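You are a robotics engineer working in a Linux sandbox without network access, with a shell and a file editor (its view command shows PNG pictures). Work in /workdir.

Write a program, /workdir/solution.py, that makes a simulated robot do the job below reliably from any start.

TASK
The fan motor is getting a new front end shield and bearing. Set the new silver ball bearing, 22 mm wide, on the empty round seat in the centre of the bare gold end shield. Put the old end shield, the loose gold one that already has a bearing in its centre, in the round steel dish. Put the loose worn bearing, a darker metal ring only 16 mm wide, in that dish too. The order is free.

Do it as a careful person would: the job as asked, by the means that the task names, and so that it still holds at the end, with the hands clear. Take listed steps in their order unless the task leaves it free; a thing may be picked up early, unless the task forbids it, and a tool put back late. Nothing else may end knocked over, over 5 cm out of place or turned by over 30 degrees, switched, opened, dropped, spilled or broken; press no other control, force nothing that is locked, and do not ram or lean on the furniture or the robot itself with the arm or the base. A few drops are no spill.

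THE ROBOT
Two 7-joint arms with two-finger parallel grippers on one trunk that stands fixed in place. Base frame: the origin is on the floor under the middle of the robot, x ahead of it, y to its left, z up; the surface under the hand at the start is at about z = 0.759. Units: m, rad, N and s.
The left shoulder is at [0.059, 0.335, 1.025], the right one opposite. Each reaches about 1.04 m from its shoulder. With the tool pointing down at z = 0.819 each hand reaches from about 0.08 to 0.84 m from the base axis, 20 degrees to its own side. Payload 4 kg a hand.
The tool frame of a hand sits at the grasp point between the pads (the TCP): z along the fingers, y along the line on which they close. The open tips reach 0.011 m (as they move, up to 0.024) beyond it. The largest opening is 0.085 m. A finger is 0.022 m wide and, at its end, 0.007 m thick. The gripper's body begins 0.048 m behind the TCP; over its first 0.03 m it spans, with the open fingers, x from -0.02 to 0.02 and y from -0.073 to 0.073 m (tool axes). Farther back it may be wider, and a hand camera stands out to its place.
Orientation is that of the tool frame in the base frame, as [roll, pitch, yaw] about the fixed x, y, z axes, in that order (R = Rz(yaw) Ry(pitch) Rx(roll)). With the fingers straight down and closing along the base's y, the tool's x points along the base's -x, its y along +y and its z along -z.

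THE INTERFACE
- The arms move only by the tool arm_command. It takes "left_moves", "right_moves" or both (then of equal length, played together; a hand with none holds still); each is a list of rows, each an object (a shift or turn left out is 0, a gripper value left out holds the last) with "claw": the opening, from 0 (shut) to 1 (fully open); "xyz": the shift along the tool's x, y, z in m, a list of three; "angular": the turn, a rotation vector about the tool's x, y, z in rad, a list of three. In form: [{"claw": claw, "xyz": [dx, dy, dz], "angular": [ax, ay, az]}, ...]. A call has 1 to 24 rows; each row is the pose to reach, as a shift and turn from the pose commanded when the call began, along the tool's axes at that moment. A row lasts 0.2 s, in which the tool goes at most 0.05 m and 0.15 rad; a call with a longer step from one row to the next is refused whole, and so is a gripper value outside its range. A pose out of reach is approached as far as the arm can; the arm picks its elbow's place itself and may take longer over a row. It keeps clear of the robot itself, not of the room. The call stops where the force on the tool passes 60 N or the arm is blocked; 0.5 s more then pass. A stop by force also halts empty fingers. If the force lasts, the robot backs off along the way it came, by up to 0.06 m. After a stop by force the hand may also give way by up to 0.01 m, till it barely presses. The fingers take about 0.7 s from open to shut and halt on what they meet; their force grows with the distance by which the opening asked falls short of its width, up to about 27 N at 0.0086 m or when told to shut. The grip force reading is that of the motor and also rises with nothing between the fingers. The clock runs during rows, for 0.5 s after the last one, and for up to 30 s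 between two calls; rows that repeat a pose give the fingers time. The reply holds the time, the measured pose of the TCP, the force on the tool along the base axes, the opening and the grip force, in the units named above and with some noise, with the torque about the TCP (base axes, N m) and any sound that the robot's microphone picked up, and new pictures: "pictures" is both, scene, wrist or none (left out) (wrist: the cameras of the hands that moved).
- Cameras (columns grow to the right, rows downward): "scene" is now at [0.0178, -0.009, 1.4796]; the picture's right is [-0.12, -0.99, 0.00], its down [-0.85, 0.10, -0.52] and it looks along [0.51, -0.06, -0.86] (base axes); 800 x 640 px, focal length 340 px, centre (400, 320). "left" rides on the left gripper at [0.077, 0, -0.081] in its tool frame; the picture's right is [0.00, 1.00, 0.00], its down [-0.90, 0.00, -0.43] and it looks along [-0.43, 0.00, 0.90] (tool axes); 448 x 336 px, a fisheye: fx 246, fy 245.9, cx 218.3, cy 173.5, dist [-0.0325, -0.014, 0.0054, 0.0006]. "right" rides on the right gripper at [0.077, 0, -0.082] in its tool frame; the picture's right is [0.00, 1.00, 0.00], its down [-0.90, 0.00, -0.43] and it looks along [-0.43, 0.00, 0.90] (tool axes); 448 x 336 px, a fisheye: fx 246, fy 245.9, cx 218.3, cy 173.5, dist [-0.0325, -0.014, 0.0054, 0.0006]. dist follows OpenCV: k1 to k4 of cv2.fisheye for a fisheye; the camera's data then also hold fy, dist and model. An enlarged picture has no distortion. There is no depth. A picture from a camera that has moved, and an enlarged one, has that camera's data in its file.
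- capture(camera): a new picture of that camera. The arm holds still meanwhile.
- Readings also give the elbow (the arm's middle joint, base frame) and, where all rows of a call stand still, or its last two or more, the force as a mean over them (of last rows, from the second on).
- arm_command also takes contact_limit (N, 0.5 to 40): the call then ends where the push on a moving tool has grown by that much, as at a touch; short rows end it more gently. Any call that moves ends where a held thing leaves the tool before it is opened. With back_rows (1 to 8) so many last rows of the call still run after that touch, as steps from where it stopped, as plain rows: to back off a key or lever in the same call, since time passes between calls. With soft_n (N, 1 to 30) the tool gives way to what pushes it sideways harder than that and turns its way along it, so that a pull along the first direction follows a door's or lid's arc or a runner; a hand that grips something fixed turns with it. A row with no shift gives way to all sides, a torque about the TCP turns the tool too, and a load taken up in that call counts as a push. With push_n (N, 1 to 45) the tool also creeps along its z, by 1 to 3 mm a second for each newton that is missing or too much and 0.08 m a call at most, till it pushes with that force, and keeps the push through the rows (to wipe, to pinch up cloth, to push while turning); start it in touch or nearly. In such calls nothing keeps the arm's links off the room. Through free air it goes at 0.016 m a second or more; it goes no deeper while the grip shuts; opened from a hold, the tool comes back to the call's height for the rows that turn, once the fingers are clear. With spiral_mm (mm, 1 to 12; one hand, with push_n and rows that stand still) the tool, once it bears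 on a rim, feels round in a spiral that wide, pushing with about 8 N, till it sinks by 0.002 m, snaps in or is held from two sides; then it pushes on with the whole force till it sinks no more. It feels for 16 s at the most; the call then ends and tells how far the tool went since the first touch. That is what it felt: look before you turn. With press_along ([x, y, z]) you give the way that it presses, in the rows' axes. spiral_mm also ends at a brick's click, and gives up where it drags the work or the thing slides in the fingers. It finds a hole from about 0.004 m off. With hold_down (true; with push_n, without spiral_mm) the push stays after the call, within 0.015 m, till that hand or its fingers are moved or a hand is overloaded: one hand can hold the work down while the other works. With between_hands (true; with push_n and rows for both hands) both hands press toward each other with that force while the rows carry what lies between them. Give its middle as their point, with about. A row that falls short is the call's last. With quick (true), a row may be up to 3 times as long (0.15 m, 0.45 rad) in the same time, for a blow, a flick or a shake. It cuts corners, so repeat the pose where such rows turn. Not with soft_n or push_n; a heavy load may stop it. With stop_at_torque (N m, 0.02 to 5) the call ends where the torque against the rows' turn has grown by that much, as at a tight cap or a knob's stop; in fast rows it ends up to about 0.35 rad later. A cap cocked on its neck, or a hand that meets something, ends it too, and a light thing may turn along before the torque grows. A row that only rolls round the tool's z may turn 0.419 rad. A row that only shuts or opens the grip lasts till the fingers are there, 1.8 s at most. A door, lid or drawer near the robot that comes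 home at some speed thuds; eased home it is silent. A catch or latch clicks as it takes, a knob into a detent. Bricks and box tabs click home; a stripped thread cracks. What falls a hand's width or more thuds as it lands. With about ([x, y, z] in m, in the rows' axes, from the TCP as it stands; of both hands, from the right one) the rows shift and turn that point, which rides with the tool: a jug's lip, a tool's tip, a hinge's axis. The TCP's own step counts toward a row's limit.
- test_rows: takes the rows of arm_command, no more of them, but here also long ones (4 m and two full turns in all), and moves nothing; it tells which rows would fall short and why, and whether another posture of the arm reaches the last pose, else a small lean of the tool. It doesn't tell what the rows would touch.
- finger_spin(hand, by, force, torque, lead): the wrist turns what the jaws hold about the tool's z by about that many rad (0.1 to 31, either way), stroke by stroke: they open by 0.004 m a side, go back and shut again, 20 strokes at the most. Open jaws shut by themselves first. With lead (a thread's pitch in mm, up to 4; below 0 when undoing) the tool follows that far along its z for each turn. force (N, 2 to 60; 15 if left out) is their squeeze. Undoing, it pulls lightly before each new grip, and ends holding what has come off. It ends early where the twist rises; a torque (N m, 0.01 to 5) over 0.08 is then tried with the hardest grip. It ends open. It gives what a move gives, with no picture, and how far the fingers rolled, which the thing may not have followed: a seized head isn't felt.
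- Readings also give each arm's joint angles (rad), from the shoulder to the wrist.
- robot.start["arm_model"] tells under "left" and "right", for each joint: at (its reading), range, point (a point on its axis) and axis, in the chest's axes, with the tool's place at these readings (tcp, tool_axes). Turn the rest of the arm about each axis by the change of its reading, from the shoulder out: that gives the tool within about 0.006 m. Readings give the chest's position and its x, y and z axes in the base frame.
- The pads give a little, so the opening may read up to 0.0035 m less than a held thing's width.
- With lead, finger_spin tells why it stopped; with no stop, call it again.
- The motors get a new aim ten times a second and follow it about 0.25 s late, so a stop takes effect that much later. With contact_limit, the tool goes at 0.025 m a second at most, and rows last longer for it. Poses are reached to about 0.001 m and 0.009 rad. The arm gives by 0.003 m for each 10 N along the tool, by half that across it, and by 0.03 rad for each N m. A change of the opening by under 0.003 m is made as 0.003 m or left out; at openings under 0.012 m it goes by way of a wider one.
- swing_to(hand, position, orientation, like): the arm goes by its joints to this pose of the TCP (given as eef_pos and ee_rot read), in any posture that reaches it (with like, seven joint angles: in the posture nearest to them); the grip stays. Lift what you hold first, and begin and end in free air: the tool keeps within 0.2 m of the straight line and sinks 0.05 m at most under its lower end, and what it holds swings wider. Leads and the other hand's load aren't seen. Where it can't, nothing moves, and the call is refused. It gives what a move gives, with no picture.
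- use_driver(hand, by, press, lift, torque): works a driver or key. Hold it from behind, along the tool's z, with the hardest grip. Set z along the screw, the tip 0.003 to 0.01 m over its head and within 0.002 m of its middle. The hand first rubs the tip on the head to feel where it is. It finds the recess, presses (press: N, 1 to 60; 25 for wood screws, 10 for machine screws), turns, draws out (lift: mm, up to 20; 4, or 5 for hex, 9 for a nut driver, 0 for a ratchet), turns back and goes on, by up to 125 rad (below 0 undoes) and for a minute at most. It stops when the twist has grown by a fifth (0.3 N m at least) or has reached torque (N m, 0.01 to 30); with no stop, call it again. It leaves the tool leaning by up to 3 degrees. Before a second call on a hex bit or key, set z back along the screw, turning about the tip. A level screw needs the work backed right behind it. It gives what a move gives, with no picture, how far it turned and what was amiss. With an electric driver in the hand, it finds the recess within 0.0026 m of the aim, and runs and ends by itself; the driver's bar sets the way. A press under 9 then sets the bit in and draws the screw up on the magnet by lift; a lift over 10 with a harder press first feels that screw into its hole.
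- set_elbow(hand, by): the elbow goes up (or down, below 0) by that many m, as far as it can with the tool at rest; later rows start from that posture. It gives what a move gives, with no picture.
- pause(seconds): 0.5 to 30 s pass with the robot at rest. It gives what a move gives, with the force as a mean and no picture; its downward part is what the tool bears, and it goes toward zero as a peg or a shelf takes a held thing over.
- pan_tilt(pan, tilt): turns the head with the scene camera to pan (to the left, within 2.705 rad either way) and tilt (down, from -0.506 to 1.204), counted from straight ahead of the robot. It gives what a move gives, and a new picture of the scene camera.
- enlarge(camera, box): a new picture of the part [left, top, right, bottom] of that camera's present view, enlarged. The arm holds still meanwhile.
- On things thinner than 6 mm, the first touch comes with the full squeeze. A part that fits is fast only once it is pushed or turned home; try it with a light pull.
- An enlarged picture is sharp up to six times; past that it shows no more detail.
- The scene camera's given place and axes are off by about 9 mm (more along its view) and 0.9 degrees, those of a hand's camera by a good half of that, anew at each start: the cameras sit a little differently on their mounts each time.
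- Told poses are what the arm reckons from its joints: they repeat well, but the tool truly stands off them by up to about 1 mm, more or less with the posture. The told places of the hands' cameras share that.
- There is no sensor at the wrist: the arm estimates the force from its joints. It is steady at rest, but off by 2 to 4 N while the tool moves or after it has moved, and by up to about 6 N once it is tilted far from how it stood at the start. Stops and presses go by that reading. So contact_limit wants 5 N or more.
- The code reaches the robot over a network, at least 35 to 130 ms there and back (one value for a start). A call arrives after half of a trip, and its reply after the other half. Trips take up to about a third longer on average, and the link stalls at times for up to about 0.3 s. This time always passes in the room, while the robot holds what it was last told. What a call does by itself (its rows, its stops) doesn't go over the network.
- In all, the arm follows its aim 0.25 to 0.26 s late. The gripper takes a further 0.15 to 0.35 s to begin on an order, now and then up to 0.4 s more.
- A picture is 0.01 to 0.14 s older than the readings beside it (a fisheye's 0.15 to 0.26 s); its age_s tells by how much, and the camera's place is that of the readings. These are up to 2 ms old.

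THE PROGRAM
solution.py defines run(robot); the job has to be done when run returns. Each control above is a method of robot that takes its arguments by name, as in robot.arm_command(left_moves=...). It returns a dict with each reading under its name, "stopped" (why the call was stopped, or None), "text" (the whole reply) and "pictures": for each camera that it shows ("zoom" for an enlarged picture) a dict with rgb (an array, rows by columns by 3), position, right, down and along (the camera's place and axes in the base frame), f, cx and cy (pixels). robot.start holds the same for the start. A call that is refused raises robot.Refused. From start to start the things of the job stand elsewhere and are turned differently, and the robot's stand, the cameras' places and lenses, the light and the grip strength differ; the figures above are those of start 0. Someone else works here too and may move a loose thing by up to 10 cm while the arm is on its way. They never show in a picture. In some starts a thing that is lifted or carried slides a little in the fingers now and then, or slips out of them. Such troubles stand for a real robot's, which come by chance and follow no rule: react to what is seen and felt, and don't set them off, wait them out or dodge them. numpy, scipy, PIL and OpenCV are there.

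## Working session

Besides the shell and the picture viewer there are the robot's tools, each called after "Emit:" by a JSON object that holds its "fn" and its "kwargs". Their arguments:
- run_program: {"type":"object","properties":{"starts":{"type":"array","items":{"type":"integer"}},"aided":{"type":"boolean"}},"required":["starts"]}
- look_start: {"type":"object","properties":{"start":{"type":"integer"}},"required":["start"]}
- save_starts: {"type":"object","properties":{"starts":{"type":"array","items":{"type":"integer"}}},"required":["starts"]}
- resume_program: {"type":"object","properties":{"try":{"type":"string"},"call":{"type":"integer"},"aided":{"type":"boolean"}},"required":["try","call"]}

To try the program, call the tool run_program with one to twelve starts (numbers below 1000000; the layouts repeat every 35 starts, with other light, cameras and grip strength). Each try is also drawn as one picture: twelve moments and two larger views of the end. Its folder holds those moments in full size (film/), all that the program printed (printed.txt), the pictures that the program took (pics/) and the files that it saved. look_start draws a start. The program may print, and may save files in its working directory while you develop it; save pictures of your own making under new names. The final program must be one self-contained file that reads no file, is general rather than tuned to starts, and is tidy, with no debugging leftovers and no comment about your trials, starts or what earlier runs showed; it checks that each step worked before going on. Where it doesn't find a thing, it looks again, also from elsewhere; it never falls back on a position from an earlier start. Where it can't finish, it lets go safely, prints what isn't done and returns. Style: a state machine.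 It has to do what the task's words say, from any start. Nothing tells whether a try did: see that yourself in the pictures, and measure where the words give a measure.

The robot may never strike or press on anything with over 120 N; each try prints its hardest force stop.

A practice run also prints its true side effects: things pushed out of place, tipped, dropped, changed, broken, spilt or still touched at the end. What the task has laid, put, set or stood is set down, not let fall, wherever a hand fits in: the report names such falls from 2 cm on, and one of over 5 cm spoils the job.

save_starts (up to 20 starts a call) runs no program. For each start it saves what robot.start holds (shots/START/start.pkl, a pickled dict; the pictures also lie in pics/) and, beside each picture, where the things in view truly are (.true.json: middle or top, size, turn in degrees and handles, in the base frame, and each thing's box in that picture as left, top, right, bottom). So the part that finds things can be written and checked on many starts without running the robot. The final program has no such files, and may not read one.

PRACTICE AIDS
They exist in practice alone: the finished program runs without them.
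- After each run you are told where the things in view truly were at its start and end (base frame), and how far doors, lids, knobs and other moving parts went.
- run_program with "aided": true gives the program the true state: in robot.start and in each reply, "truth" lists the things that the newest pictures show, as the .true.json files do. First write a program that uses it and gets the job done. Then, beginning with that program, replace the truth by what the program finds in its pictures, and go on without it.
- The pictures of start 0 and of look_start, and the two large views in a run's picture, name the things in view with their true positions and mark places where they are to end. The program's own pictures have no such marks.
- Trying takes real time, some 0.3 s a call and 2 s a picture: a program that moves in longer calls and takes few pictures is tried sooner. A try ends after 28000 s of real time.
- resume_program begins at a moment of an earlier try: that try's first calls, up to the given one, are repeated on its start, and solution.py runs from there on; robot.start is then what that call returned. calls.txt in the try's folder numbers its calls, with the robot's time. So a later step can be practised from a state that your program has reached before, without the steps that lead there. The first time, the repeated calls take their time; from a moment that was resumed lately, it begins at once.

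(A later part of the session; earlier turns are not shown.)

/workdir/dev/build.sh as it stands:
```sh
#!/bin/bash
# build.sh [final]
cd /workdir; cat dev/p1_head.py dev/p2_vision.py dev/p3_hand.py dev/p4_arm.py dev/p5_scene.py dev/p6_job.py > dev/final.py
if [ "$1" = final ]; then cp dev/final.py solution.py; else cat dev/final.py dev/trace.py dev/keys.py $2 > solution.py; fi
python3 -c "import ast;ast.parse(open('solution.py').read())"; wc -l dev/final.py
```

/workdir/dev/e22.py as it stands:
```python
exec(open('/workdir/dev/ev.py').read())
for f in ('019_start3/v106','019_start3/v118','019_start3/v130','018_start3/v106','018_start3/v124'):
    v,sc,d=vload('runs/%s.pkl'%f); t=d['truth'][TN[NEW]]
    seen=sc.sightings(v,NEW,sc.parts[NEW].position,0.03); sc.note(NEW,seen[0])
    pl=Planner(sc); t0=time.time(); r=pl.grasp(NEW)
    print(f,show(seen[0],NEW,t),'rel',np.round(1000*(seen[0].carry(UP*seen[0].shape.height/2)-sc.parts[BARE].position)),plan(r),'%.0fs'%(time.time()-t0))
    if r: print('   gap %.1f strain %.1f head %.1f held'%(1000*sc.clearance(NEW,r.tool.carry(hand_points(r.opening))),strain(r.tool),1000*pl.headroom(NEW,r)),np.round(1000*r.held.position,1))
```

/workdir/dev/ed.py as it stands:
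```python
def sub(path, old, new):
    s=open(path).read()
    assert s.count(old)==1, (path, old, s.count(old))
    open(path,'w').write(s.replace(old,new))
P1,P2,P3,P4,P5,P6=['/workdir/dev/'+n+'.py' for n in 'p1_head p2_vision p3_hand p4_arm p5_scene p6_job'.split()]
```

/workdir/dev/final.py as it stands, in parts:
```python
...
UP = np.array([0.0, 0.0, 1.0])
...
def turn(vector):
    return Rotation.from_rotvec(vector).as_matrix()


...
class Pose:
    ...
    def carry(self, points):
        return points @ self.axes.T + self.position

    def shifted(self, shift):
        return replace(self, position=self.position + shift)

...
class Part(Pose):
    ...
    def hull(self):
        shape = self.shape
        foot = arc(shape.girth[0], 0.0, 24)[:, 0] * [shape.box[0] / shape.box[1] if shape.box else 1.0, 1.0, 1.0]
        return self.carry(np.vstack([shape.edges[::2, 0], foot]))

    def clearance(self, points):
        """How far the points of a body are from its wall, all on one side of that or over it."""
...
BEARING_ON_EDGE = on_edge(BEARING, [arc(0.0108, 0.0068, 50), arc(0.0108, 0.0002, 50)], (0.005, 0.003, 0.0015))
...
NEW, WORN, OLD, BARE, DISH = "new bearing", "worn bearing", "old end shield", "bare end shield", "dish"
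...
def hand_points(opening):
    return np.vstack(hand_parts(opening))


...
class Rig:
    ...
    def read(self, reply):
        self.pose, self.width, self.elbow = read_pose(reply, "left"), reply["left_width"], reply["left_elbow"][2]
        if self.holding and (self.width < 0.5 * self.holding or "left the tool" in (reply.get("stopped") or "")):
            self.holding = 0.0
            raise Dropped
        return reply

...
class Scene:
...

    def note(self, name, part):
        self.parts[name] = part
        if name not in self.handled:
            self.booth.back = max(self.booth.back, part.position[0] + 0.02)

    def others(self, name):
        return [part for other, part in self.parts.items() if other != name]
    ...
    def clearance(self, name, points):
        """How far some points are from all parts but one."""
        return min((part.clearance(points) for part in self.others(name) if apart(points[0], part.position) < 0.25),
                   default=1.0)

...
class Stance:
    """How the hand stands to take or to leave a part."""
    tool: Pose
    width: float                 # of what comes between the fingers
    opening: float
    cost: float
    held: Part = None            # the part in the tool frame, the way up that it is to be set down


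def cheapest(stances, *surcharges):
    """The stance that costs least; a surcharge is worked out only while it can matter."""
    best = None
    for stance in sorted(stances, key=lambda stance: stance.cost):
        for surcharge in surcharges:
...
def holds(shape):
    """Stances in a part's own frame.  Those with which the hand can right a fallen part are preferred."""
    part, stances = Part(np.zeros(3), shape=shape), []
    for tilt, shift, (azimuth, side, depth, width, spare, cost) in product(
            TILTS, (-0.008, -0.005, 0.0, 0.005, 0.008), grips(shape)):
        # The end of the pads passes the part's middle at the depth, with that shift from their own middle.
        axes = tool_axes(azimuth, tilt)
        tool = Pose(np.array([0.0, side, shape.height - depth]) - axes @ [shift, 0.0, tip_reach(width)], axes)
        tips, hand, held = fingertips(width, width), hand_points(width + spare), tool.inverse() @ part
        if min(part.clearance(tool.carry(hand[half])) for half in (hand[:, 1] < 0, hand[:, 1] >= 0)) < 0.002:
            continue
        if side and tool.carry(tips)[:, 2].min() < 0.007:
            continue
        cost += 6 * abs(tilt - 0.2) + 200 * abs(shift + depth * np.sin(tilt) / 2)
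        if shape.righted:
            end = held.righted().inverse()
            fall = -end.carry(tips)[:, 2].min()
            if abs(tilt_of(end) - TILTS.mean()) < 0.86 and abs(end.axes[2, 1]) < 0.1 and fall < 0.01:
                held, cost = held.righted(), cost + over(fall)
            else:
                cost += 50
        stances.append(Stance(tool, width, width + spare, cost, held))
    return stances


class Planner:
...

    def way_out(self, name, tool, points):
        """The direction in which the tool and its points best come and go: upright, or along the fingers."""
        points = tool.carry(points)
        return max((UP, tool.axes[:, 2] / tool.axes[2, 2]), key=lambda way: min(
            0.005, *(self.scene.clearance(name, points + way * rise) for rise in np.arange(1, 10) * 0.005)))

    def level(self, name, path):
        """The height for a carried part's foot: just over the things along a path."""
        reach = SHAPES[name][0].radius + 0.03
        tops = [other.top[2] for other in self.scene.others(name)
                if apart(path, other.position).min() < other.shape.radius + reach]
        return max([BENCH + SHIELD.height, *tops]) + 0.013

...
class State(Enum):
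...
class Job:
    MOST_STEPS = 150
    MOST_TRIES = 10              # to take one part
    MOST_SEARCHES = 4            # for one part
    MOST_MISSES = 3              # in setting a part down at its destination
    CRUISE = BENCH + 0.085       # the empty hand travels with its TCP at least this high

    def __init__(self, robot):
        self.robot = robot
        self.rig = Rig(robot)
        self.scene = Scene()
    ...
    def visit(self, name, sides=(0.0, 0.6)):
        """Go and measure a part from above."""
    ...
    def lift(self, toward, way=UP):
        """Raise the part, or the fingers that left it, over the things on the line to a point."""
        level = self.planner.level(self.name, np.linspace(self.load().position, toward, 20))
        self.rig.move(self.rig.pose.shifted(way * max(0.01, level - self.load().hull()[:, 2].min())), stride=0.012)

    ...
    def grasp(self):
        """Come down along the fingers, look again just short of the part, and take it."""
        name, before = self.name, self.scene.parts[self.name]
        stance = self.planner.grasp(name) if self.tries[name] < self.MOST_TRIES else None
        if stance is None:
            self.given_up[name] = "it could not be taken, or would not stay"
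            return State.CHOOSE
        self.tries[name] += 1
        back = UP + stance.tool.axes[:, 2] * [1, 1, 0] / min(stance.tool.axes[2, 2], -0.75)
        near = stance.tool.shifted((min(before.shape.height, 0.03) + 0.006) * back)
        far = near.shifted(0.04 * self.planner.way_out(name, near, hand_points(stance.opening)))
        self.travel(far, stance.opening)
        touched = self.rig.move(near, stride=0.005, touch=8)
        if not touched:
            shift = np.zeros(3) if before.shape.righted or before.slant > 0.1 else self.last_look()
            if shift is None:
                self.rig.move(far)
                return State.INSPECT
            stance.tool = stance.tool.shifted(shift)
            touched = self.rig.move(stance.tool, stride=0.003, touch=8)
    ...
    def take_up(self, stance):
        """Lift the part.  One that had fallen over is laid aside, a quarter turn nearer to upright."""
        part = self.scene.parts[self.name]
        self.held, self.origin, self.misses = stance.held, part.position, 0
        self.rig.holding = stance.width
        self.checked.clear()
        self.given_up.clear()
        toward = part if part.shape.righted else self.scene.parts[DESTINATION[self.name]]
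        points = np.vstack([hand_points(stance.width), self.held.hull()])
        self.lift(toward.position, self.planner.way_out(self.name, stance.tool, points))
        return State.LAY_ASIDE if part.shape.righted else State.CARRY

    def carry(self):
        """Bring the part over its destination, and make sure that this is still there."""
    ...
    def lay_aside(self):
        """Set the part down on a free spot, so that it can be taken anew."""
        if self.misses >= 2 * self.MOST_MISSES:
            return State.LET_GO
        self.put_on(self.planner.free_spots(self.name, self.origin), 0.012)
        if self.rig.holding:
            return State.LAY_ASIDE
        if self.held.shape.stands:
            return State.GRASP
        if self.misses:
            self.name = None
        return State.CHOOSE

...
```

```bash
cd /workdir && cat > /tmp/edit.py <<'E'
exec(open('dev/ed.py').read())
s=open(P5).read()
a=s.index("    def way_out("); b=s.index("    def level(")
s=s[:a]+'''    def clearest(self, name, points, *ways):
        """Of some directions, the first in which points can rise well clear of the other parts, or else the best."""
        return max(ways, key=lambda way: min(
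            0.005, *(self.scene.clearance(name, points + way * rise) for rise in np.arange(1, 10) * 0.005)))

'''+s[b:]
open(P5,'w').write(s)
sub(P5,"(-0.008, -0.005, 0.0, 0.005, 0.008)","(-0.0095, -0.005, 0.0, 0.005, 0.0095)")
sub(P5,'''    held: Part = None            # the part in the tool frame, the way up that it is to be set down
''','''    held: Part = None            # the part in the tool frame, the way up that it is to be set down

    @property
    def back(self):
        """The way back along the fingers, for a unit of height."""
        return UP + self.tool.axes[:, 2] * [1, 1, 0] / min(self.tool.axes[2, 2], -0.75)
''')
sub(P5,'''    def note(self, name, part):
        self.parts[name] = part
''','''    def note(self, name, part):
        last = self.parts.get(name)
        if last and last.shape is part.shape is BEARING_ON_EDGE and last.axes[:, 0] @ part.axes[:, 0] < 0:
            part = replace(part, axes=part.axes @ turn(np.pi * UP))  # from above, its two faces look alike
        self.parts[name] = part
''')
sub(P6,'''        back = UP + stance.tool.axes[:, 2] * [1, 1, 0] / min(stance.tool.axes[2, 2], -0.75)
        near = stance.tool.shifted((min(before.shape.height, 0.03) + 0.006) * back)
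        far = near.shifted(0.04 * self.planner.way_out(name, near, hand_points(stance.opening)))
''','''        hand, rise = hand_points(stance.opening), min(before.shape.height, 0.03) + 0.006
        near = stance.tool.shifted(rise * self.planner.clearest(name, stance.tool.carry(hand), stance.back, UP))
        far = near.shifted(0.04 * self.planner.clearest(name, near.carry(hand), UP, stance.back))
''')
sub(P6,'''        points = np.vstack([hand_points(stance.width), self.held.hull()])
        self.lift(toward.position, self.planner.way_out(self.name, stance.tool, points))
''','''        points = stance.tool.carry(np.vstack([hand_points(stance.width), self.held.hull()]))
        self.lift(toward.position, self.planner.clearest(self.name, points, UP, stance.back))
''')
sub(P6,'''        if self.held.shape.stands:
            return State.GRASP
''','''        if self.held.shape.stands:  # it may have rolled or toppled; if it doesn't show, the fingers will tell
            with suppress(Missing):
                self.visit(self.name)
            return State.GRASP
''')
sub(P6,"MOST_STEPS = 150","MOST_STEPS = 250")
sub(P6,"MOST_TRIES = 10 ","MOST_TRIES = 20 ")
E
python3 /tmp/edit.py; cat > dev/inj.py <<'E'
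INJECT = {3: {NEW: [0.022]}, 10: {NEW: [0.027]}, 15: {NEW: [0.019]}, 21: {NEW: [0.02]}, 23: {NEW: [0.024]}, 25: {NEW: [0.03]}}
DESTINATION = {NEW: BARE}
E
dev/build.sh dev dev/inj.py; python3 dev/e22.py
```

```text
1413 dev/final.py
019_start3/v106 [0.6381 0.0969 0.7661] q0.94 sl16 err [ 0.9 -1.2 -0.1] tilt 16 rel [-7. 19.  9.] cost 45.7 w 0.022 open 0.027 [0.6411 0.0926 0.7942] tilt 8 az -69 6s
   gap 0.2 strain 0.0 head 1.9 held [-9.  -0.  27.1]
019_start3/v118 [0.6303 0.0851 0.7663] q0.94 sl16 err [ 0.4 -1.   0.2] tilt 16 rel [-2. 20. 10.] cost 51.2 w 0.022 open 0.027 [0.6324 0.0803 0.7957] tilt 8 az -81 6s
   gap -0.2 strain 0.0 head 4.4 held [-8.8 -0.  28.5]
019_start3/v130 [0.6352 0.0801 0.763 ] q0.92E sl0 err [ 0.2 -0.9  0.5] tilt 90 rel [ 6. 24. 14.] NONE 2s
018_start3/v106 [0.6369 0.0958 0.7664] q0.99 sl16 err [ 0.4 -1.4  0.3] tilt 16 rel [-9. 18. 10.] cost 48.3 w 0.022 open 0.027 [0.6393 0.0915 0.7953] tilt 8 az -58 6s
   gap -0.3 strain 0.0 head 3.3 held [-8.9 -0.  27.8]
018_start3/v124 [0.6397 0.1018 0.7692] q0.75B sl40 err [ 0.9 -1.3 -0.6] tilt 140 rel [ 1. 22. 12.] cost 103.6 w 0.022 open 0.027 [0.6325 0.086  0.7942] tilt 10 az 84 10s
   gap -1.4 strain 0.0 head -1.1 held [ 0.4 -0.  30.2]
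```

```bash
cd /workdir && ls && cat dev/inj.py && wc -l solution.py dev/*.py
```

```text
dev
mont.py
pics
runs
shots
solution.py
start0
tab.py
INJECT = {3: {NEW: [0.022]}, 10: {NEW: [0.027]}, 15: {NEW: [0.019]}, 21: {NEW: [0.02]}, 23: {NEW: [0.024]}, 25: {NEW: [0.03]}}
DESTINATION = {NEW: BARE}
  1507 solution.py
     7 dev/crop.py
    19 dev/e1.py
    17 dev/e10.py
    16 dev/e11.py
    18 dev/e12.py
    22 dev/e13.py
     8 dev/e14.py
    17 dev/e15.py
    13 dev/e16.py
    14 dev/e17.py
    14 dev/e18.py
    19 dev/e19.py
    28 dev/e2.py
    14 dev/e20.py
     5 dev/e21.py
     7 dev/e22.py
    18 dev/e23.py
    15 dev/e3.py
    22 dev/e4.py
    11 dev/e5.py
    16 dev/e6.py
    16 dev/e7.py
    15 dev/e8.py
    19 dev/e9.py
     5 dev/ed.py
    38 dev/ev.py
  1413 dev/final.py
    12 dev/g1.py
    30 dev/g2.py
    17 dev/geo.py
     2 dev/inj.py
     1 dev/keys.py
    52 dev/lib0.py
    19 dev/m1.py
    21 dev/m2.py
    12 dev/mont.py
   140 dev/old_aided_solution.py
   236 dev/p1_head.py
   224 dev/p2_vision.py
    70 dev/p3_hand.py
   127 dev/p4_arm.py
   356 dev/p5_scene.py
   400 dev/p6_job.py
     5 dev/quiet.py
    20 dev/summ.py
    28 dev/t1.py
    31 dev/t2.py
    83 dev/t3.py
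     9 dev/tr.py
    91 dev/trace.py
    65 dev/v0.py
  5384 total
```

Emit:
{"fn": "run_program", "kwargs": {"starts": [3,10,15,21,23,25], "aided": true}}

```text
start 3: the program ran to its end; ended at 140 s after 68 calls; force stops 0; side effects: none; picture: runs/021_start3/film.png
truly, at the start (base frame, m): steel parts dish middle [0.664, -0.206, 0.781], turned -79.0 degrees; front end shield middle [0.79, 0.101, 0.772], turned -38.0 degrees; dish top [0.664, -0.206, 0.774], turned -79.0 degrees; new ball bearing middle [0.614, 0.163, 0.763], turned -34.0 degrees; bearing seat top [0.645, 0.08, 0.767], turned -90.0 degrees; bare end shield middle [0.645, 0.08, 0.772], turned -90.0 degrees
truly, at the end (base frame, m): steel parts dish middle [0.664, -0.206, 0.781], turned -79.0 degrees; front end shield middle [0.79, 0.101, 0.772], turned -38.0 degrees; dish top [0.664, -0.206, 0.774], turned -79.0 degrees; new ball bearing middle [0.649, 0.08, 0.771], turned 6.0 degrees; bearing seat top [0.649, 0.08, 0.767], turned -96.0 degrees
truly, parts that move: left front guard clip turns from 0 (shut) to 90 (open) degrees: 90 at the start, 90 to 90 on the way, 90 at the end; right front guard clip turns from 0 (shut) to 90 (open) degrees: 90 at the start, 90 to 90 on the way, 90 at the end; rotor shaft turns from 0 (shut) to 360 (open) degrees: 0 at the start, 0 to 0 on the way, 0 at the end
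cal:Non gra:new [inj 0.022] Dropped(carry#37) gra:new t140 seat off 0.1

start 10: the program ran to its end; ended at 388 s after 145 calls; force stops 0; side effects: none; picture: runs/021_start10/film.png
truly, at the start (base frame, m): steel parts dish middle [0.715, -0.17, 0.781], turned -90.0 degrees; front end shield middle [0.84, 0.051, 0.772], turned -38.0 degrees; dish top [0.715, -0.17, 0.774], turned -90.0 degrees; new ball bearing middle [0.694, 0.134, 0.763], turned -162.0 degrees; bearing seat top [0.668, 0.031, 0.767], turned 107.0 degrees; bare end shield middle [0.668, 0.031, 0.772], turned 107.0 degrees; left front guard clip middle [0.848, 0.242, 0.838], turned to 90.0 degrees (shut 0.0, open 90.0); plain yoke clamp middle [0.768, -0.071, 0.763], turned 22.0 degrees
truly, at the end (base frame, m): steel parts dish middle [0.715, -0.17, 0.781], turned -90.0 degrees; front end shield middle [0.84, 0.051, 0.772], turned -38.0 degrees; dish top [0.715, -0.17, 0.774], turned -90.0 degrees; new ball bearing middle [0.664, 0.037, 0.771], turned 147.0 degrees; bearing seat top [0.664, 0.037, 0.767], turned 99.0 degrees
truly, parts that move: left front guard clip turns from 0 (shut) to 90 (open) degrees: 90 at the start, 90 to 90 on the way, 90 at the end; right front guard clip turns from 0 (shut) to 90 (open) degrees: 90 at the start, 90 to 90 on the way, 90 at the end; rotor shaft turns from 0 (shut) to 360 (open) degrees: 0 at the start, 0 to 0 on the way, 0 at the end
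cal:Non gra:new [inj 0.027] Dropped(carry#38) gra:newB gra:newB gra:newB lay:new gra:newB lay:new gra:newE lay:new gra:new t388 seat off 0.1

start 15: the program ran to its end; ended at 179 s after 78 calls; force stops 0; side effects: none; picture: runs/021_start15/film.png
truly, at the start (base frame, m): worn bearing middle [0.771, 0.098, 0.763], turned 170.0 degrees; steel parts dish middle [0.655, -0.234, 0.781], turned -88.0 degrees; front end shield middle [0.79, 0.001, 0.772], turned -38.0 degrees; dish top [0.655, -0.234, 0.774], turned -88.0 degrees; new ball bearing middle [0.66, 0.08, 0.763], turned -90.0 degrees; bearing seat top [0.64, -0.003, 0.767], turned -38.0 degrees; plain yoke clamp middle [0.718, -0.121, 0.763], turned 22.0 degrees; bare end shield middle [0.64, -0.003, 0.772], turned -38.0 degrees; steel-bushed yoke clamp middle [0.782, -0.354, 0.763], turned -40.0 degrees
truly, at the end (base frame, m): steel parts dish middle [0.655, -0.234, 0.781], turned -88.0 degrees; front end shield middle [0.79, 0.001, 0.772], turned -38.0 degrees; dish top [0.655, -0.234, 0.774], turned -88.0 degrees; new ball bearing middle [0.641, -0.004, 0.771], turned -105.0 degrees; bearing seat top [0.641, -0.004, 0.767], turned -28.0 degrees
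truly, parts that move: left front guard clip turns from 0 (shut) to 90 (open) degrees: 90 at the start, 90 to 90 on the way, 90 at the end; right front guard clip turns from 0 (shut) to 90 (open) degrees: 90 at the start, 90 to 90 on the way, 90 at the end; rotor shaft turns from 0 (shut) to 360 (open) degrees: 0 at the start, 0 to 0 on the way, 0 at the end
cal:Non gra:new [inj 0.019] Dropped(carry#35) gra:new gra:new t179 seat off 0.2

start 21: the program ran to its end; ended at 315 s after 121 calls; force stops 0; side effects: none; picture: runs/021_start21/film.png
truly, at the start (base frame, m): worn bearing middle [0.777, 0.192, 0.763], turned -90.0 degrees; steel parts dish middle [0.665, -0.12, 0.781], turned -90.0 degrees; front end shield middle [0.79, 0.101, 0.772], turned -38.0 degrees; dish top [0.665, -0.12, 0.774], turned -90.0 degrees; new ball bearing middle [0.629, 0.166, 0.763], turned -11.0 degrees; bearing seat top [0.637, 0.09, 0.767], turned 104.0 degrees; bare end shield middle [0.637, 0.09, 0.772], turned 104.0 degrees; steel-bushed yoke clamp middle [0.782, -0.254, 0.763], turned -40.0 degrees; plain yoke clamp middle [0.718, -0.021, 0.763], turned 22.0 degrees; cross-head screwdriver middle [0.855, -0.172, 0.771], turned 43.0 degrees; meter switch middle [0.666, -0.51, 0.782], turned to 0.0 degrees (shut 0.0, open 90.0)
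truly, at the end (base frame, m): steel parts dish middle [0.665, -0.12, 0.781], turned -90.0 degrees; front end shield middle [0.79, 0.101, 0.772], turned -38.0 degrees; dish top [0.665, -0.12, 0.774], turned -90.0 degrees; new ball bearing middle [0.634, 0.094, 0.771], turned -91.0 degrees; bearing seat top [0.634, 0.094, 0.767], turned 101.0 degrees
truly, parts that move: meter switch turns from 0 (shut) to 90 (open) degrees: 0 at the start, 0 to 0 on the way, 0 at the end; left front guard clip turns from 0 (shut) to 90 (open) degrees: 90 at the start, 90 to 90 on the way, 90 at the end; right front guard clip turns from 0 (shut) to 90 (open) degrees: 90 at the start, 90 to 90 on the way, 90 at the end; rotor shaft turns from 0 (shut) to 360 (open) degrees: 0 at the start, 0 to 0 on the way, 0 at the end
cal:Non gra:new [inj 0.020] Dropped(carry#36) gra:new gra:new gra:new gra:new gra:new gra:new t315 seat off 0.1

start 23: the program ran to its end; ended at 281 s after 136 calls; force stops 0; side effects: none; picture: runs/021_start23/film.png
truly, at the start (base frame, m): worn bearing middle [0.716, 0.137, 0.763], turned 18.0 degrees; steel parts dish middle [0.605, -0.203, 0.781], turned -79.0 degrees; front end shield middle [0.74, 0.051, 0.772], turned -38.0 degrees; dish top [0.605, -0.203, 0.774], turned -79.0 degrees; new ball bearing middle [0.608, 0.145, 0.763], turned -169.0 degrees; bearing seat top [0.595, 0.03, 0.767], turned -90.0 degrees; plain yoke clamp middle [0.668, -0.071, 0.763], turned 22.0 degrees; bare end shield middle [0.595, 0.03, 0.772], turned -90.0 degrees; steel-bushed yoke clamp middle [0.732, -0.304, 0.763], turned -40.0 degrees; cross-head screwdriver middle [0.805, -0.222, 0.771], turned 43.0 degrees; green motor lead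 middle [0.816, -0.153, 0.768]; left front guard clip middle [0.748, 0.242, 0.838], turned to 90.0 degrees (shut 0.0, open 90.0); base cap middle [0.826, -0.271, 0.764], turned -90.0 degrees
truly, at the end (base frame, m): steel parts dish middle [0.605, -0.203, 0.781], turned -79.0 degrees; front end shield middle [0.74, 0.051, 0.772], turned -38.0 degrees; dish top [0.605, -0.203, 0.774], turned -79.0 degrees; new ball bearing middle [0.596, 0.03, 0.771], turned -165.0 degrees; bearing seat top [0.596, 0.03, 0.767], turned -90.0 degrees; meter switch middle [0.616, -0.56, 0.782], turned to 0.0 degrees (shut 0.0, open 90.0)
truly, parts that move: left front guard clip turns from 0 (shut) to 90 (open) degrees: 90 at the start, 90 to 90 on the way, 90 at the end; meter switch turns from 0 (shut) to 90 (open) degrees: 0 at the start, 0 to 0 on the way, 0 at the end; right front guard clip turns from 0 (shut) to 90 (open) degrees: 90 at the start, 90 to 90 on the way, 90 at the end; rotor shaft turns from 0 (shut) to 360 (open) degrees: 0 at the start, 0 to 0 on the way, 0 at the end
cal:Non gra:new [inj 0.024] Dropped(carry#36) gra:newB lay:new Blocked(lay_aside#52) lay:new Blocked(lay_aside#54) lay:new Blocked(lay_aside#56) lay:new Blocked(lay_aside#58) lay:new Blocked(lay_aside#60) lay:new Blocked(lay_aside#62) lay:new let:new unt:Non gra:newE lay:new Blocked(lay_aside#85) lay:new Blocked(lay_aside#87) lay:new Blocked(lay_aside#89) lay:new Blocked(lay_aside#91) lay:new Blocked(lay_aside#93) lay:new Blocked(lay_aside#95) lay:new let:new unt:Non gra:new t281 seat off 0.1

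start 25: the program ran to its end; ended at 268 s after 133 calls; force stops 0; side effects: none; picture: runs/021_start25/film.png
truly, at the start (base frame, m): steel parts dish middle [0.615, -0.12, 0.781], turned -90.0 degrees; front end shield middle [0.74, 0.101, 0.772], turned -38.0 degrees; dish top [0.615, -0.12, 0.774], turned -90.0 degrees; new ball bearing middle [0.565, 0.179, 0.763], turned -117.0 degrees; bearing seat top [0.586, 0.096, 0.767], turned -155.0 degrees; bare end shield middle [0.586, 0.096, 0.772], turned -155.0 degrees; left front guard clip middle [0.748, 0.292, 0.838], turned to 90.0 degrees (shut 0.0, open 90.0); motor cover middle [0.814, 0.236, 0.865], turned -3.0 degrees; plain yoke clamp middle [0.668, -0.021, 0.763], turned 22.0 degrees; motor cowl middle [0.851, 0.205, 0.815], turned -95.0 degrees
truly, at the end (base frame, m): steel parts dish middle [0.615, -0.12, 0.781], turned -90.0 degrees; front end shield middle [0.74, 0.101, 0.772], turned -38.0 degrees; dish top [0.615, -0.12, 0.774], turned -90.0 degrees; new ball bearing middle [0.586, 0.097, 0.771], turned -105.0 degrees; bearing seat top [0.586, 0.097, 0.767], turned -155.0 degrees; meter switch middle [0.616, -0.51, 0.782], turned to 0.0 degrees (shut 0.0, open 90.0); left front guard clip middle [0.748, 0.292, 0.838], turned to 90.0 degrees (shut 0.0, open 90.0)
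truly, parts that move: left front guard clip turns from 0 (shut) to 90 (open) degrees: 90 at the start, 90 to 90 on the way, 90 at the end; meter switch turns from 0 (shut) to 90 (open) degrees: 0 at the start, 0 to 0 on the way, 0 at the end; right front guard clip turns from 0 (shut) to 90 (open) degrees: 90 at the start, 90 to 90 on the way, 90 at the end; rotor shaft turns from 0 (shut) to 360 (open) degrees: 0 at the start, 0 to 0 on the way, 0 at the end
cal:Non gra:new [inj 0.030] Dropped(carry#38) gra:newB lay:new Blocked(lay_aside#51) lay:new Blocked(lay_aside#53) lay:new Blocked(lay_aside#55) lay:new Blocked(lay_aside#57) lay:new Blocked(lay_aside#59) lay:new Blocked(lay_aside#61) lay:new let:new unt:Non gra:newE lay:new Blocked(lay_aside#84) lay:new lay:new Blocked(lay_aside#89) lay:new Blocked(lay_aside#91) lay:new Blocked(lay_aside#93) lay:new Blocked(lay_aside#95) lay:new let:new unt:Non gra:new t268 seat off 0.2
```

```bash
cd /workdir && cat dev/p1_head.py dev/p2_vision.py
```

```text
"""Fit a fan motor's new bearing and put the old parts in the dish.

The head camera finds the parts, the left hand's camera measures them by their
edges, and the left hand moves them one by one.  A state machine runs the job;
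each step is checked by sight or by touch before the next one begins.
"""
from collections import Counter
from contextlib import suppress
from dataclasses import dataclass, field, replace
from enum import Enum, auto
from functools import lru_cache
from itertools import product

import cv2
import numpy as np
from scipy.optimize import least_squares
from scipy.spatial.transform import Rotation

BENCH = 0.760                    # height of the cloth that the parts lie on
SEAT_HEIGHT = 0.0072             # of the seat, over the foot of an end shield
DISH_FLOOR = 0.014               # of the dish's floor, over its foot
UP = np.array([0.0, 0.0, 1.0])


# ------------------------------------------------------------------ geometry

def turn(vector):
    return Rotation.from_rotvec(vector).as_matrix()


def heading(angle):
    return np.array([np.cos(angle), np.sin(angle), 0.0])


def azimuth_of(vector):
    return np.arctan2(vector[1], vector[0])


def wrap(angle):
    return (angle + np.pi) % (2 * np.pi) - np.pi


def apart(a, b):
    """Horizontal distance between points."""
    return np.linalg.norm((a - b)[..., :2], axis=-1)


def at_height(point, height):
    return np.array([point[0], point[1], height])


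def over(value):
    """By how many millimetres a length is above zero."""
    return 1000 * max(0.0, value)


@dataclass
class Pose:
    position: np.ndarray
    axes: np.ndarray = field(default_factory=lambda: np.eye(3))

    def __matmul__(self, other):
        return replace(other, position=self.carry(other.position), axes=self.axes @ other.axes)

    def inverse(self):
        return Pose(-self.axes.T @ self.position, self.axes.T)

    def carry(self, points):
        return points @ self.axes.T + self.position

    def shifted(self, shift):
        return replace(self, position=self.position + shift)

    def raised_to(self, height):
        return replace(self, position=at_height(self.position, height))

    def step_to(self, other):
        """The shift and the turn that lead to another pose, in this one's axes."""
        step = self.inverse() @ other
        return step.position, Rotation.from_matrix(step.axes).as_rotvec()

    @property
    def slant(self):
        return float(np.arccos(np.clip(self.axes[2, 2], -1.0, 1.0)))

    @property
    def yaw(self):
        return azimuth_of(self.axes[:, 0])


def upright(position, yaw):
    return Pose(position, np.column_stack([heading(yaw), heading(yaw + np.pi / 2), UP]))


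# ----------------------------------------------------------------- the parts

FLANGE_HALF, FLANGE_CORNER = 0.0362, 0.015
QUARTER = turn([0.0, np.pi / 2, 0.0])


def arc(radius, height, count, centre=(0.0, 0.0), start=0.0, span=2 * np.pi):
    """Points on an edge, each with the edge's direction."""
    angles = start + (np.arange(count) + 0.5) * span / count
    return np.array([[[*centre, height] + radius * heading(a), heading(a + np.pi / 2)] for a in angles])


def rings(height, *radii):
    return np.vstack([arc(radius, height, 40) for radius in radii])


def fourfold(*edges):
    return np.vstack([np.vstack(edges) @ turn(UP * k * np.pi / 2) for k in range(4)])


def flange(height):
    """The rounded square rim of an end shield."""
    side = [[[FLANGE_HALF, s / 1000, height], [0.0, 1.0, 0.0]] for s in (-20, -17, -14, -11, 11, 14, 17, 20)]
    return fourfold(side, arc(FLANGE_CORNER, height, 12, (FLANGE_HALF - FLANGE_CORNER,) * 2, span=np.pi / 2))


def screw_holes(height):
    return fourfold(arc(0.00185, height, 12, (0.0279, 0.0279)))


def vents():
    """The slots and holes in the back of an end shield."""
    slot = [arc(radius, height, 7, start=-0.25, span=0.5) for radius, height in ((0.0229, 0.023), (0.0279, 0.022))]
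    return np.vstack([fourfold(*slot, arc(0.0014, 0.0227, 6, (0.0182, 0.0182))), arc(0.0039, 0.022, 16)])


@dataclass(frozen=True, eq=False)
class Shape:
    """A thing in one of the ways that it can lie."""
    edges: np.ndarray            # by which it is known from above
    grain: float                 # the size of the detail by which it is searched for
    height: float
    girth: tuple                 # outer radius at the foot and at the top
    bore: tuple = (-1.0, -1.0)   # inner radius likewise, of a hollow thing
    floor: tuple = ((0.0,), (0.0,))  # radii inside it, and the heights of its floor there
    box: tuple = ()              # half length, half width and corner radius, of a thing that isn't round
    period: float = 0.0          # the turn after which such a thing looks the same
    depths: tuple = ()           # under its top, to which the fingers may take it
    righted: "Shape" = None      # what it is after a quarter turn toward lying on its foot

    @property
    def radius(self):
        return float(np.hypot(*self.edges[:, 0, :2].T).max())

    @property
    def stands(self):
        return self.period > np.pi / 2


def on_edge(shape, rims, depths, period=2 * np.pi):
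    """A shape stood on its edge, with its top looking along x: the upper parts of its rims, and its flanks."""
    radius, half, rims = shape.girth[0], shape.height / 2, np.vstack(rims)
    flanks = [[[-0.1 * radius, side * 0.99 * radius, half * share], UP]
              for side in (-1, 1) for share in np.linspace(0.45, 1.6, 14)]
    edges = np.vstack([rims[rims[:, 0, 0] < -0.45 * abs(rims[:, 0, 1])], flanks]) @ QUARTER.T
    edges[:, 0] += [-half, 0.0, radius]
    return Shape(edges, radius / 16, 2 * radius, shape.girth, box=(half, radius, 0.002), period=period,
                 depths=tuple(radius + depth for depth in depths), righted=shape)


@dataclass
class Part(Pose):
    """A thing at a pose, with the origin in the middle of its foot."""
    shape: Shape = None
    quality: float = 0.0         # the share of its edges that showed in a picture

    @classmethod
    def under(cls, shape, top, axes):
        return cls(top - axes[:, 2] * shape.height, axes, shape)

    @property
    def top(self):
        return self.carry(UP * self.shape.height)

    def righted(self):
        """The same thing at the same place, in the frame that a quarter turn brings upright."""
        shape, axes = self.shape.righted, self.axes @ QUARTER
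        return Part.under(shape, (self.position + self.top + axes[:, 2] * shape.height) / 2, axes)

    def outline(self):
        """Its edge points and their directions."""
        return self.carry(self.shape.edges[:, 0]), self.shape.edges[:, 1] @ self.axes.T

    def hull(self):
        shape = self.shape
        foot = arc(shape.girth[0], 0.0, 24)[:, 0] * [shape.box[0] / shape.box[1] if shape.box else 1.0, 1.0, 1.0]
        return self.carry(np.vstack([shape.edges[::2, 0], foot]))

    def clearance(self, points):
        """How far the points of a body are from its wall, all on one side of that or over it."""
        shape, local = self.shape, self.inverse().carry(points)
        radius, z = np.hypot(local[:, 0], local[:, 1]), local[:, 2]
        outside = radius - np.interp(z, (0.0, shape.height), shape.girth)
        if shape.box:
            outside = np.hypot(*np.maximum(abs(local[:, :2]) - shape.box[:2] + shape.box[2], 0.0).T) - shape.box[2]
        inside = np.interp(z, (0.0, shape.height), shape.bore) - radius
        return float(max(np.maximum(side, z - shape.height).min() for side in (outside, inside)))

    def ground(self, points):
        """The height of its floor under each point that is inside it, else the bench's."""
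        radius = apart(points, self.position)
        return np.where(radius < self.shape.bore[0], self.position[2] + np.interp(radius, *self.shape.floor), BENCH)


STEEL_DISH = Shape(np.vstack([arc(0.0743, 0.042, 120), arc(0.0627, DISH_FLOOR, 60)]), grain=0.0018, height=0.042,
                   girth=(0.066, 0.077), bore=(0.057, 0.071), floor=((0.0,), (DISH_FLOOR,)))

BEARING = Shape(rings(0.007, 0.00392, 0.0058, 0.00911, 0.01065), grain=0.0004, height=0.007,
                girth=(0.011, 0.011), depths=(0.0045, 0.0037, 0.003, 0.0023))
BEARING_ON_EDGE = on_edge(BEARING, [arc(0.0108, 0.0068, 50), arc(0.0108, 0.0002, 50)], (0.005, 0.003, 0.0015))
BEARING_ON_BACK = replace(BEARING, edges=np.vstack([rings(0.007, 0.00392, 0.00915), rings(0.006, 0.011)]),
                          righted=BEARING_ON_EDGE)

RING = Shape(np.vstack([arc(0.00395, 0.006, 30), arc(0.00795, 0.006, 60)]), grain=0.0004, height=0.006,
             girth=(0.008, 0.008), depths=(0.0042, 0.0035, 0.0028, 0.0021))
RING_ON_EDGE = on_edge(RING, [arc(0.0079, 0.0059, 50), arc(0.0079, 0.0001, 50)], (0.004, 0.0025, 0.001), np.pi)

BARE_SHIELD = Shape(np.vstack([flange(0.023), screw_holes(0.023)]), grain=0.0008, height=0.024,
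                    girth=(0.035, 0.035), bore=(0.032, 0.032), box=(FLANGE_HALF, FLANGE_HALF, FLANGE_CORNER),
                    floor=((0.003, 0.004, 0.016, 0.017), (SEAT_HEIGHT, 0.0082, 0.0082, 0.003)), period=np.pi / 2)
SHIELD = replace(BARE_SHIELD, edges=np.vstack([BARE_SHIELD.edges, BEARING.edges[::3]]), depths=(0.013, 0.009))
LEANING_SHIELD = replace(SHIELD, edges=np.vstack([BARE_SHIELD.edges, arc(0.033, 0.024, 60)]), grain=0.0018)
SHIELD_ON_EDGE = on_edge(SHIELD, [flange(0.024), flange(0.022), arc(0.034, 0.0015, 110)], (0.01, 0.004))
SHIELD_ON_BACK = replace(SHIELD, edges=np.vstack([flange(0.001), screw_holes(0.001), vents()]), bore=(-1.0, -1.0),
                         depths=(0.018, 0.014), righted=SHIELD_ON_EDGE)

NEW, WORN, OLD, BARE, DISH = "new bearing", "worn bearing", "old end shield", "bare end shield", "dish"
SHAPES = {DISH: (STEEL_DISH,), OLD: (SHIELD, SHIELD_ON_BACK, SHIELD_ON_EDGE), BARE: (BARE_SHIELD,),
          NEW: (BEARING, BEARING_ON_BACK, BEARING_ON_EDGE), WORN: (RING, RING_ON_EDGE)}
DESTINATION = {WORN: DISH, OLD: DISH, NEW: BARE}


# -------------------------------------------------------------------- vision

FLAT = (np.eye(3),)
SEEN = 0.6                       # the share of a part's edges that has to show in a close view
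WELL_SEEN = 0.78                 # and the share with which no other pose has to be tried


def pixels(camera, local):
    """Where points in a camera's own axes show in its picture."""
    x, y, z = np.moveaxis(local, -1, 0)
    scale = 1.0 / np.maximum(z, 1e-3)
    if camera.get("model") == "fisheye":
        radius = np.hypot(x, y) + 1e-9
        angle = np.arctan2(radius, z)
        scale = angle * np.polyval([*camera["dist"][::-1], 1.0], angle ** 2) / radius
    return np.stack([camera["cx"] + camera["f"] * x * scale,
                     camera["cy"] + camera.get("fy", camera["f"]) * y * scale], -1)


def camera_pose(picture):
    axes = np.column_stack([picture["right"], picture["down"], picture["along"]])
    return Pose(np.array(picture["position"], float), Rotation.from_matrix(axes).as_matrix())


def sample(image, uv):
    uv = uv.astype(np.float32)
    return cv2.remap(image, uv[..., 0], uv[..., 1], cv2.INTER_LINEAR)


def best_first(parts):
    return sorted(parts, key=lambda part: -part.quality)


class View:
    """A picture, with the means to find parts in it by their edges."""

    def __init__(self, picture, correction, blockers=(), exact=False):
        self.picture = picture
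        self.camera = camera_pose(picture) @ correction
        self.exact = exact       # whether the camera's place is known well
        self.image = cv2.GaussianBlur(picture["rgb"].astype(np.float32), (0, 0), 0.9)
        self.gx = cv2.Sobel(self.image, -1, 1, 0) / 8
        self.gy = cv2.Sobel(self.image, -1, 0, 1) / 8
        self.noise = max(0.5, float(np.percentile(np.hypot(self.gx, self.gy).sum(2) / 1.7, 30)))
        self.clear = np.zeros(self.image.shape[:2], np.float32)
        self.clear[3:-3, 3:-3] = 1.0
        for corners in blockers:
            hull = cv2.convexHull(np.clip(self.project(corners), -2e4, 2e4).astype(np.int32))
            cv2.fillConvexPoly(self.clear, hull, 0.0)

    def project(self, points):
        return pixels(self.picture, (points - self.camera.position) @ self.camera.axes)

    def scale(self, point):
        """Pixels to the metre at a point."""
        return self.picture["f"] / max(0.02, (point - self.camera.position) @ self.camera.axes[:, 2])

    def onto(self, points, height):
        """Follow the lines of sight through points to a level plane."""
        rays = points - self.camera.position
        return self.camera.position + rays * ((height - self.camera.position[2]) / rays[..., 2:])

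    def edge_field(self, grid, step):
        """The edges in a plan view: the cosine and the sine of twice their direction."""
        uv = self.project(grid)
        plan = sample(cv2.GaussianBlur(self.image, (0, 0), 0.3 * step * self.scale(grid.mean((0, 1)))), uv)
        gx, gy = cv2.Sobel(plan, -1, 1, 0), cv2.Sobel(plan, -1, 0, 1)
        lines = cv2.Canny(gx.astype(np.int16), gy.astype(np.int16), 15, 40, L2gradient=True) / np.float32(255)
        weight = lines * cv2.erode(sample(self.clear, uv), np.ones((5, 5))) / ((gx * gx + gy * gy).sum(2) + 1)
        return [2.5 * cv2.GaussianBlur(part.sum(2) * weight, (0, 0), 1.0) for part in (gy * gy - gx * gx, -2 * gx * gy)]

    def propose(self, shape, top, span, attitudes, count):
        """The poses, with the top near a point, at which the picture's edges run most like the shape's."""
        step, rim = shape.grain, int(1.2 * shape.radius / shape.grain)
        ticks = np.arange(-int(span / step) - rim, int(span / step) + rim + 1) * step
        grid = np.stack(np.broadcast_arrays(top[0] + ticks, top[1] + ticks[:, None], top[2]), -1)
        cosine, sine = self.edge_field(grid, step)
        scores = []
        for axes in attitudes:
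            points, directions = Part.under(shape, top, axes).outline()
            flat = self.onto(points, top[2])
            along = (self.onto(points + 1e-4 * directions, top[2]) - flat) @ [1, 1j, 0]
            cells = np.clip(np.round((flat - top)[:, :2] / step).astype(int) + rim, 0, 2 * rim)
            kernel = np.zeros((2 * rim + 1,) * 2, complex)
            np.add.at(kernel, (cells[:, 1], cells[:, 0]), (along / abs(along)) ** 2 / len(cells))
            score = cv2.filter2D(cosine, -1, kernel.real) + cv2.filter2D(sine, -1, kernel.imag)
            scores.append(score[rim:-rim, rim:-rim])
        best, which = np.max(scores, 0), np.argmax(scores, 0)
        parts = []
        while len(parts) < count and best.max() > 0.12:
            row, column = np.unravel_index(best.argmax(), best.shape)
            parts.append(Part.under(shape, grid[row + rim, column + rim], attitudes[which[row, column]]))
            cv2.circle(best, (int(column), int(row)), rim // 2, -1.0, -1)
        return parts

    def edges_near(self, part, window):
        """For each edge point: its pixel, its normal, and how far along that an edge lies."""
        points, directions = part.outline()
        uv = self.project(points)
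        normal = (self.project(points + 1e-4 * directions) - uv)[:, ::-1] * [1, -1]
        normal /= np.linalg.norm(normal, axis=1, keepdims=True) + 1e-12
        offsets = np.arange(-int(2 * window) - 1, int(2 * window) + 2) / 2
        track = uv[:, None] + offsets[:, None] * normal[:, None]
        gx, gy = sample(self.gx, track), sample(self.gy, track)
        nx, ny = normal[:, 0, None, None], normal[:, 1, None, None]
        across = np.linalg.norm(gx * nx + gy * ny, axis=2)
        askew = np.linalg.norm(gx * ny - gy * nx, axis=2)
        left, here, right = across[:, :-2], across[:, 1:-1], across[:, 2:]
        edge = (here >= left) & (here >= right) & (here > 2 * self.noise) & (here > 2 * askew[:, 1:-1])
        pick = np.arange(len(uv)), (edge * here * (1 - 0.5 * (offsets[1:-1] / window) ** 2)).argmax(1)
        bend = np.minimum(left[pick] - 2 * here[pick] + right[pick], -1e-6)
        offset = offsets[1:-1][pick[1]] + np.clip(0.25 * (left[pick] - right[pick]) / bend, -0.5, 0.5)
        visible = sample(self.clear, uv[None])[0] > 0.9
        return uv, normal, offset, edge[pick] & visible, visible

    def tolerance(self, part):
        return max(0.9, 0.5 * part.shape.grain * self.scale(part.position))

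    def quality(self, part):
        """The share of a part's edges that show.  One that stands on its edge needs both of its flanks."""
        _, _, offset, found, visible = self.edges_near(part, 1.5 * self.tolerance(part))
        shown, edges = found & (abs(offset) < self.tolerance(part)), part.shape.edges
        share = shown.sum() / max(visible.sum(), 0.5 * len(visible))
        flanks = [(edges[:, 1, 0] > 0.9) & (side * edges[:, 0, 1] > 0) for side in (-1, 1) if part.shape.stands]
        return min([share, *(0.3 + shown[flank].mean() for flank in flanks)])

    def fit(self, start, slack):
        """Draw a part onto the edges; slack is the leeway of its height and of its slant."""
        shape, change, tolerance = start.shape, np.zeros(6), self.tolerance(start)
        stiffness = 1.0 / np.array([0.1, 0.1, slack[0], slack[1], slack[1], 1.0 if shape.period else 1e-3])

        def posed(values):
            return Part.under(shape, start.top + values[:3], start.axes @ turn(values[3:]))

        for width in (5, 4, 3, 2, 2, 1.5, 1, 1):
            uv, normal, offset, found, _ = self.edges_near(posed(change), width * tolerance)
            slopes = np.column_stack([((self.project(posed(change + step).outline()[0]) - uv) * normal).sum(1) / 1e-5
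                                      for step in np.eye(6) * 1e-5])
            step = np.zeros(6)
            for _ in range(4):
                weight = found / (tolerance ** 2 + ((offset - slopes @ step) * 4 / width) ** 2)
                step = np.linalg.solve((slopes.T * weight) @ slopes + np.diag(stiffness ** 2),
                                       (slopes.T * weight) @ offset - stiffness ** 2 * change)
            change += step
        return replace(posed(change), quality=self.quality(posed(change)))

    def find(self, shape, top, span, attitudes=FLAT, slack=(0.005, 0.05), count=1):
        """Parts of a shape with their top near a point, the best first."""
        if shape.period:
            attitudes = [axes @ turn(UP * a) for axes in attitudes for a in np.arange(0.05, shape.period, np.pi / 30)]
        return best_first(self.fit(guess, slack) for guess in self.propose(shape, top, span, attitudes, count))

    def faces(self, top, axes):
        """Whether a face at a point is turned far enough toward the camera to be known."""
        sight = self.camera.position - top
        return axes[:, 2] @ sight > 0.45 * np.linalg.norm(sight)

    def find_leaning(self, shape, place, span, slant):
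        """Parts of a shape that lean by about an angle, any way that shows their face."""
        top = place + UP * (shape.girth[0] * np.sin(slant) + shape.height * np.cos(slant))
        ways = np.linspace(0, 2 * np.pi, int(6 + 20 * np.sin(slant)), endpoint=False)
        attitudes = [axes for axes in (turn(slant * heading(way)) for way in ways) if self.faces(top, axes)]
        coarse = LEANING_SHIELD if shape is SHIELD else replace(shape, grain=max(shape.grain, shape.radius / 25))
        guesses = self.find(coarse, top, span, attitudes, (0.015, 0.2), count=3) if attitudes else []
        parts = [part for guess in guesses for part in self.find(shape, guess.top, 0.003, (guess.axes,), (0.01, 0.1))]
        return [part for part in parts if self.faces(part.top, part.axes)]

    def is_grey(self, points):
        colour = np.median(sample(self.image, self.project(points)[None])[0], axis=0)
        return colour.max() < 1.5 * colour.min()

    def shows(self, shape, top):
        return any(part.quality > 0.55 for part in self.find(shape, top, 0.005))


def mount_correction(sightings):
    """How the hand camera truly sits on its mount, where the bearing's top then is, and the misfit.

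    Each sighting is a told pose of the camera with the top of the new bearing in its axes.
    """
    def misfit(values):
        correction = Pose(values[:3], turn(values[3:6]))
        gaps = [(camera @ correction).carry(point) - values[6:] for camera, point in sightings]
        sunk = values[8] - BENCH - BEARING.height
        return np.concatenate([values[:3] / [0.004, 0.004, 0.012], values[3:6] / 0.008,
                               [sunk / 0.0005], np.ravel(gaps) / 0.0002])

    camera, point = sightings[-1]
    best = least_squares(misfit, np.concatenate([np.zeros(6), camera.carry(point)]), x_scale=1e-3)
    return Pose(best.x[:3], turn(best.x[3:6])), best.x[6:], 0.0002 * float(np.sqrt(np.mean(best.fun[7:] ** 2)))


class Booth:
    """The room there is to work in, from a picture of the head camera."""
    CELL = 0.004
    XS, YS = np.arange(0.3, 1.1, CELL), np.arange(-0.7, 0.7, CELL)

    def __init__(self, view, back):
        uv = view.project(np.stack(np.broadcast_arrays(self.XS[:, None], self.YS, BENCH), -1))
        _, green, blue = np.moveaxis(sample(view.image, uv), -1, 0)
        wall = (blue > 1.8 * green) & (green < 0.3 * np.percentile(green, 80))
        walled = self.YS[wall[(self.XS > 0.65) & (self.XS < 0.9)].mean(0) > 0.6]
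        self.left = walled[walled > 0.1].min(initial=0.45)
        self.right = walled[walled < -0.1].max(initial=-0.45)
        self.back = back         # behind it, tall things may stand
        self.busy = (sample(np.hypot(view.gx, view.gy).max(2), uv) > 7).astype(np.float32)

    def across(self, share):
        return self.left + share * (self.right - self.left)

    def clutter(self, points, radius):
        """The share of the bench within a radius of each point that isn't plain cloth."""
        cells = np.stack([points[..., 1] - self.YS[0], points[..., 0] - self.XS[0]], -1) / self.CELL
        return sample(cv2.GaussianBlur(self.busy, (0, 0), 0.6 * radius / self.CELL), cells)

    def intrusion(self, points):
        """How far low points reach in among the tall things at the back."""
        return points[points[:, 2] < BENCH + 0.21, 0].max(initial=0.0) - self.back

    def room(self, points):
        """How far some points are from the walls."""
        return min(self.left - points[..., 1].max(), points[..., 1].min() - self.right)
```

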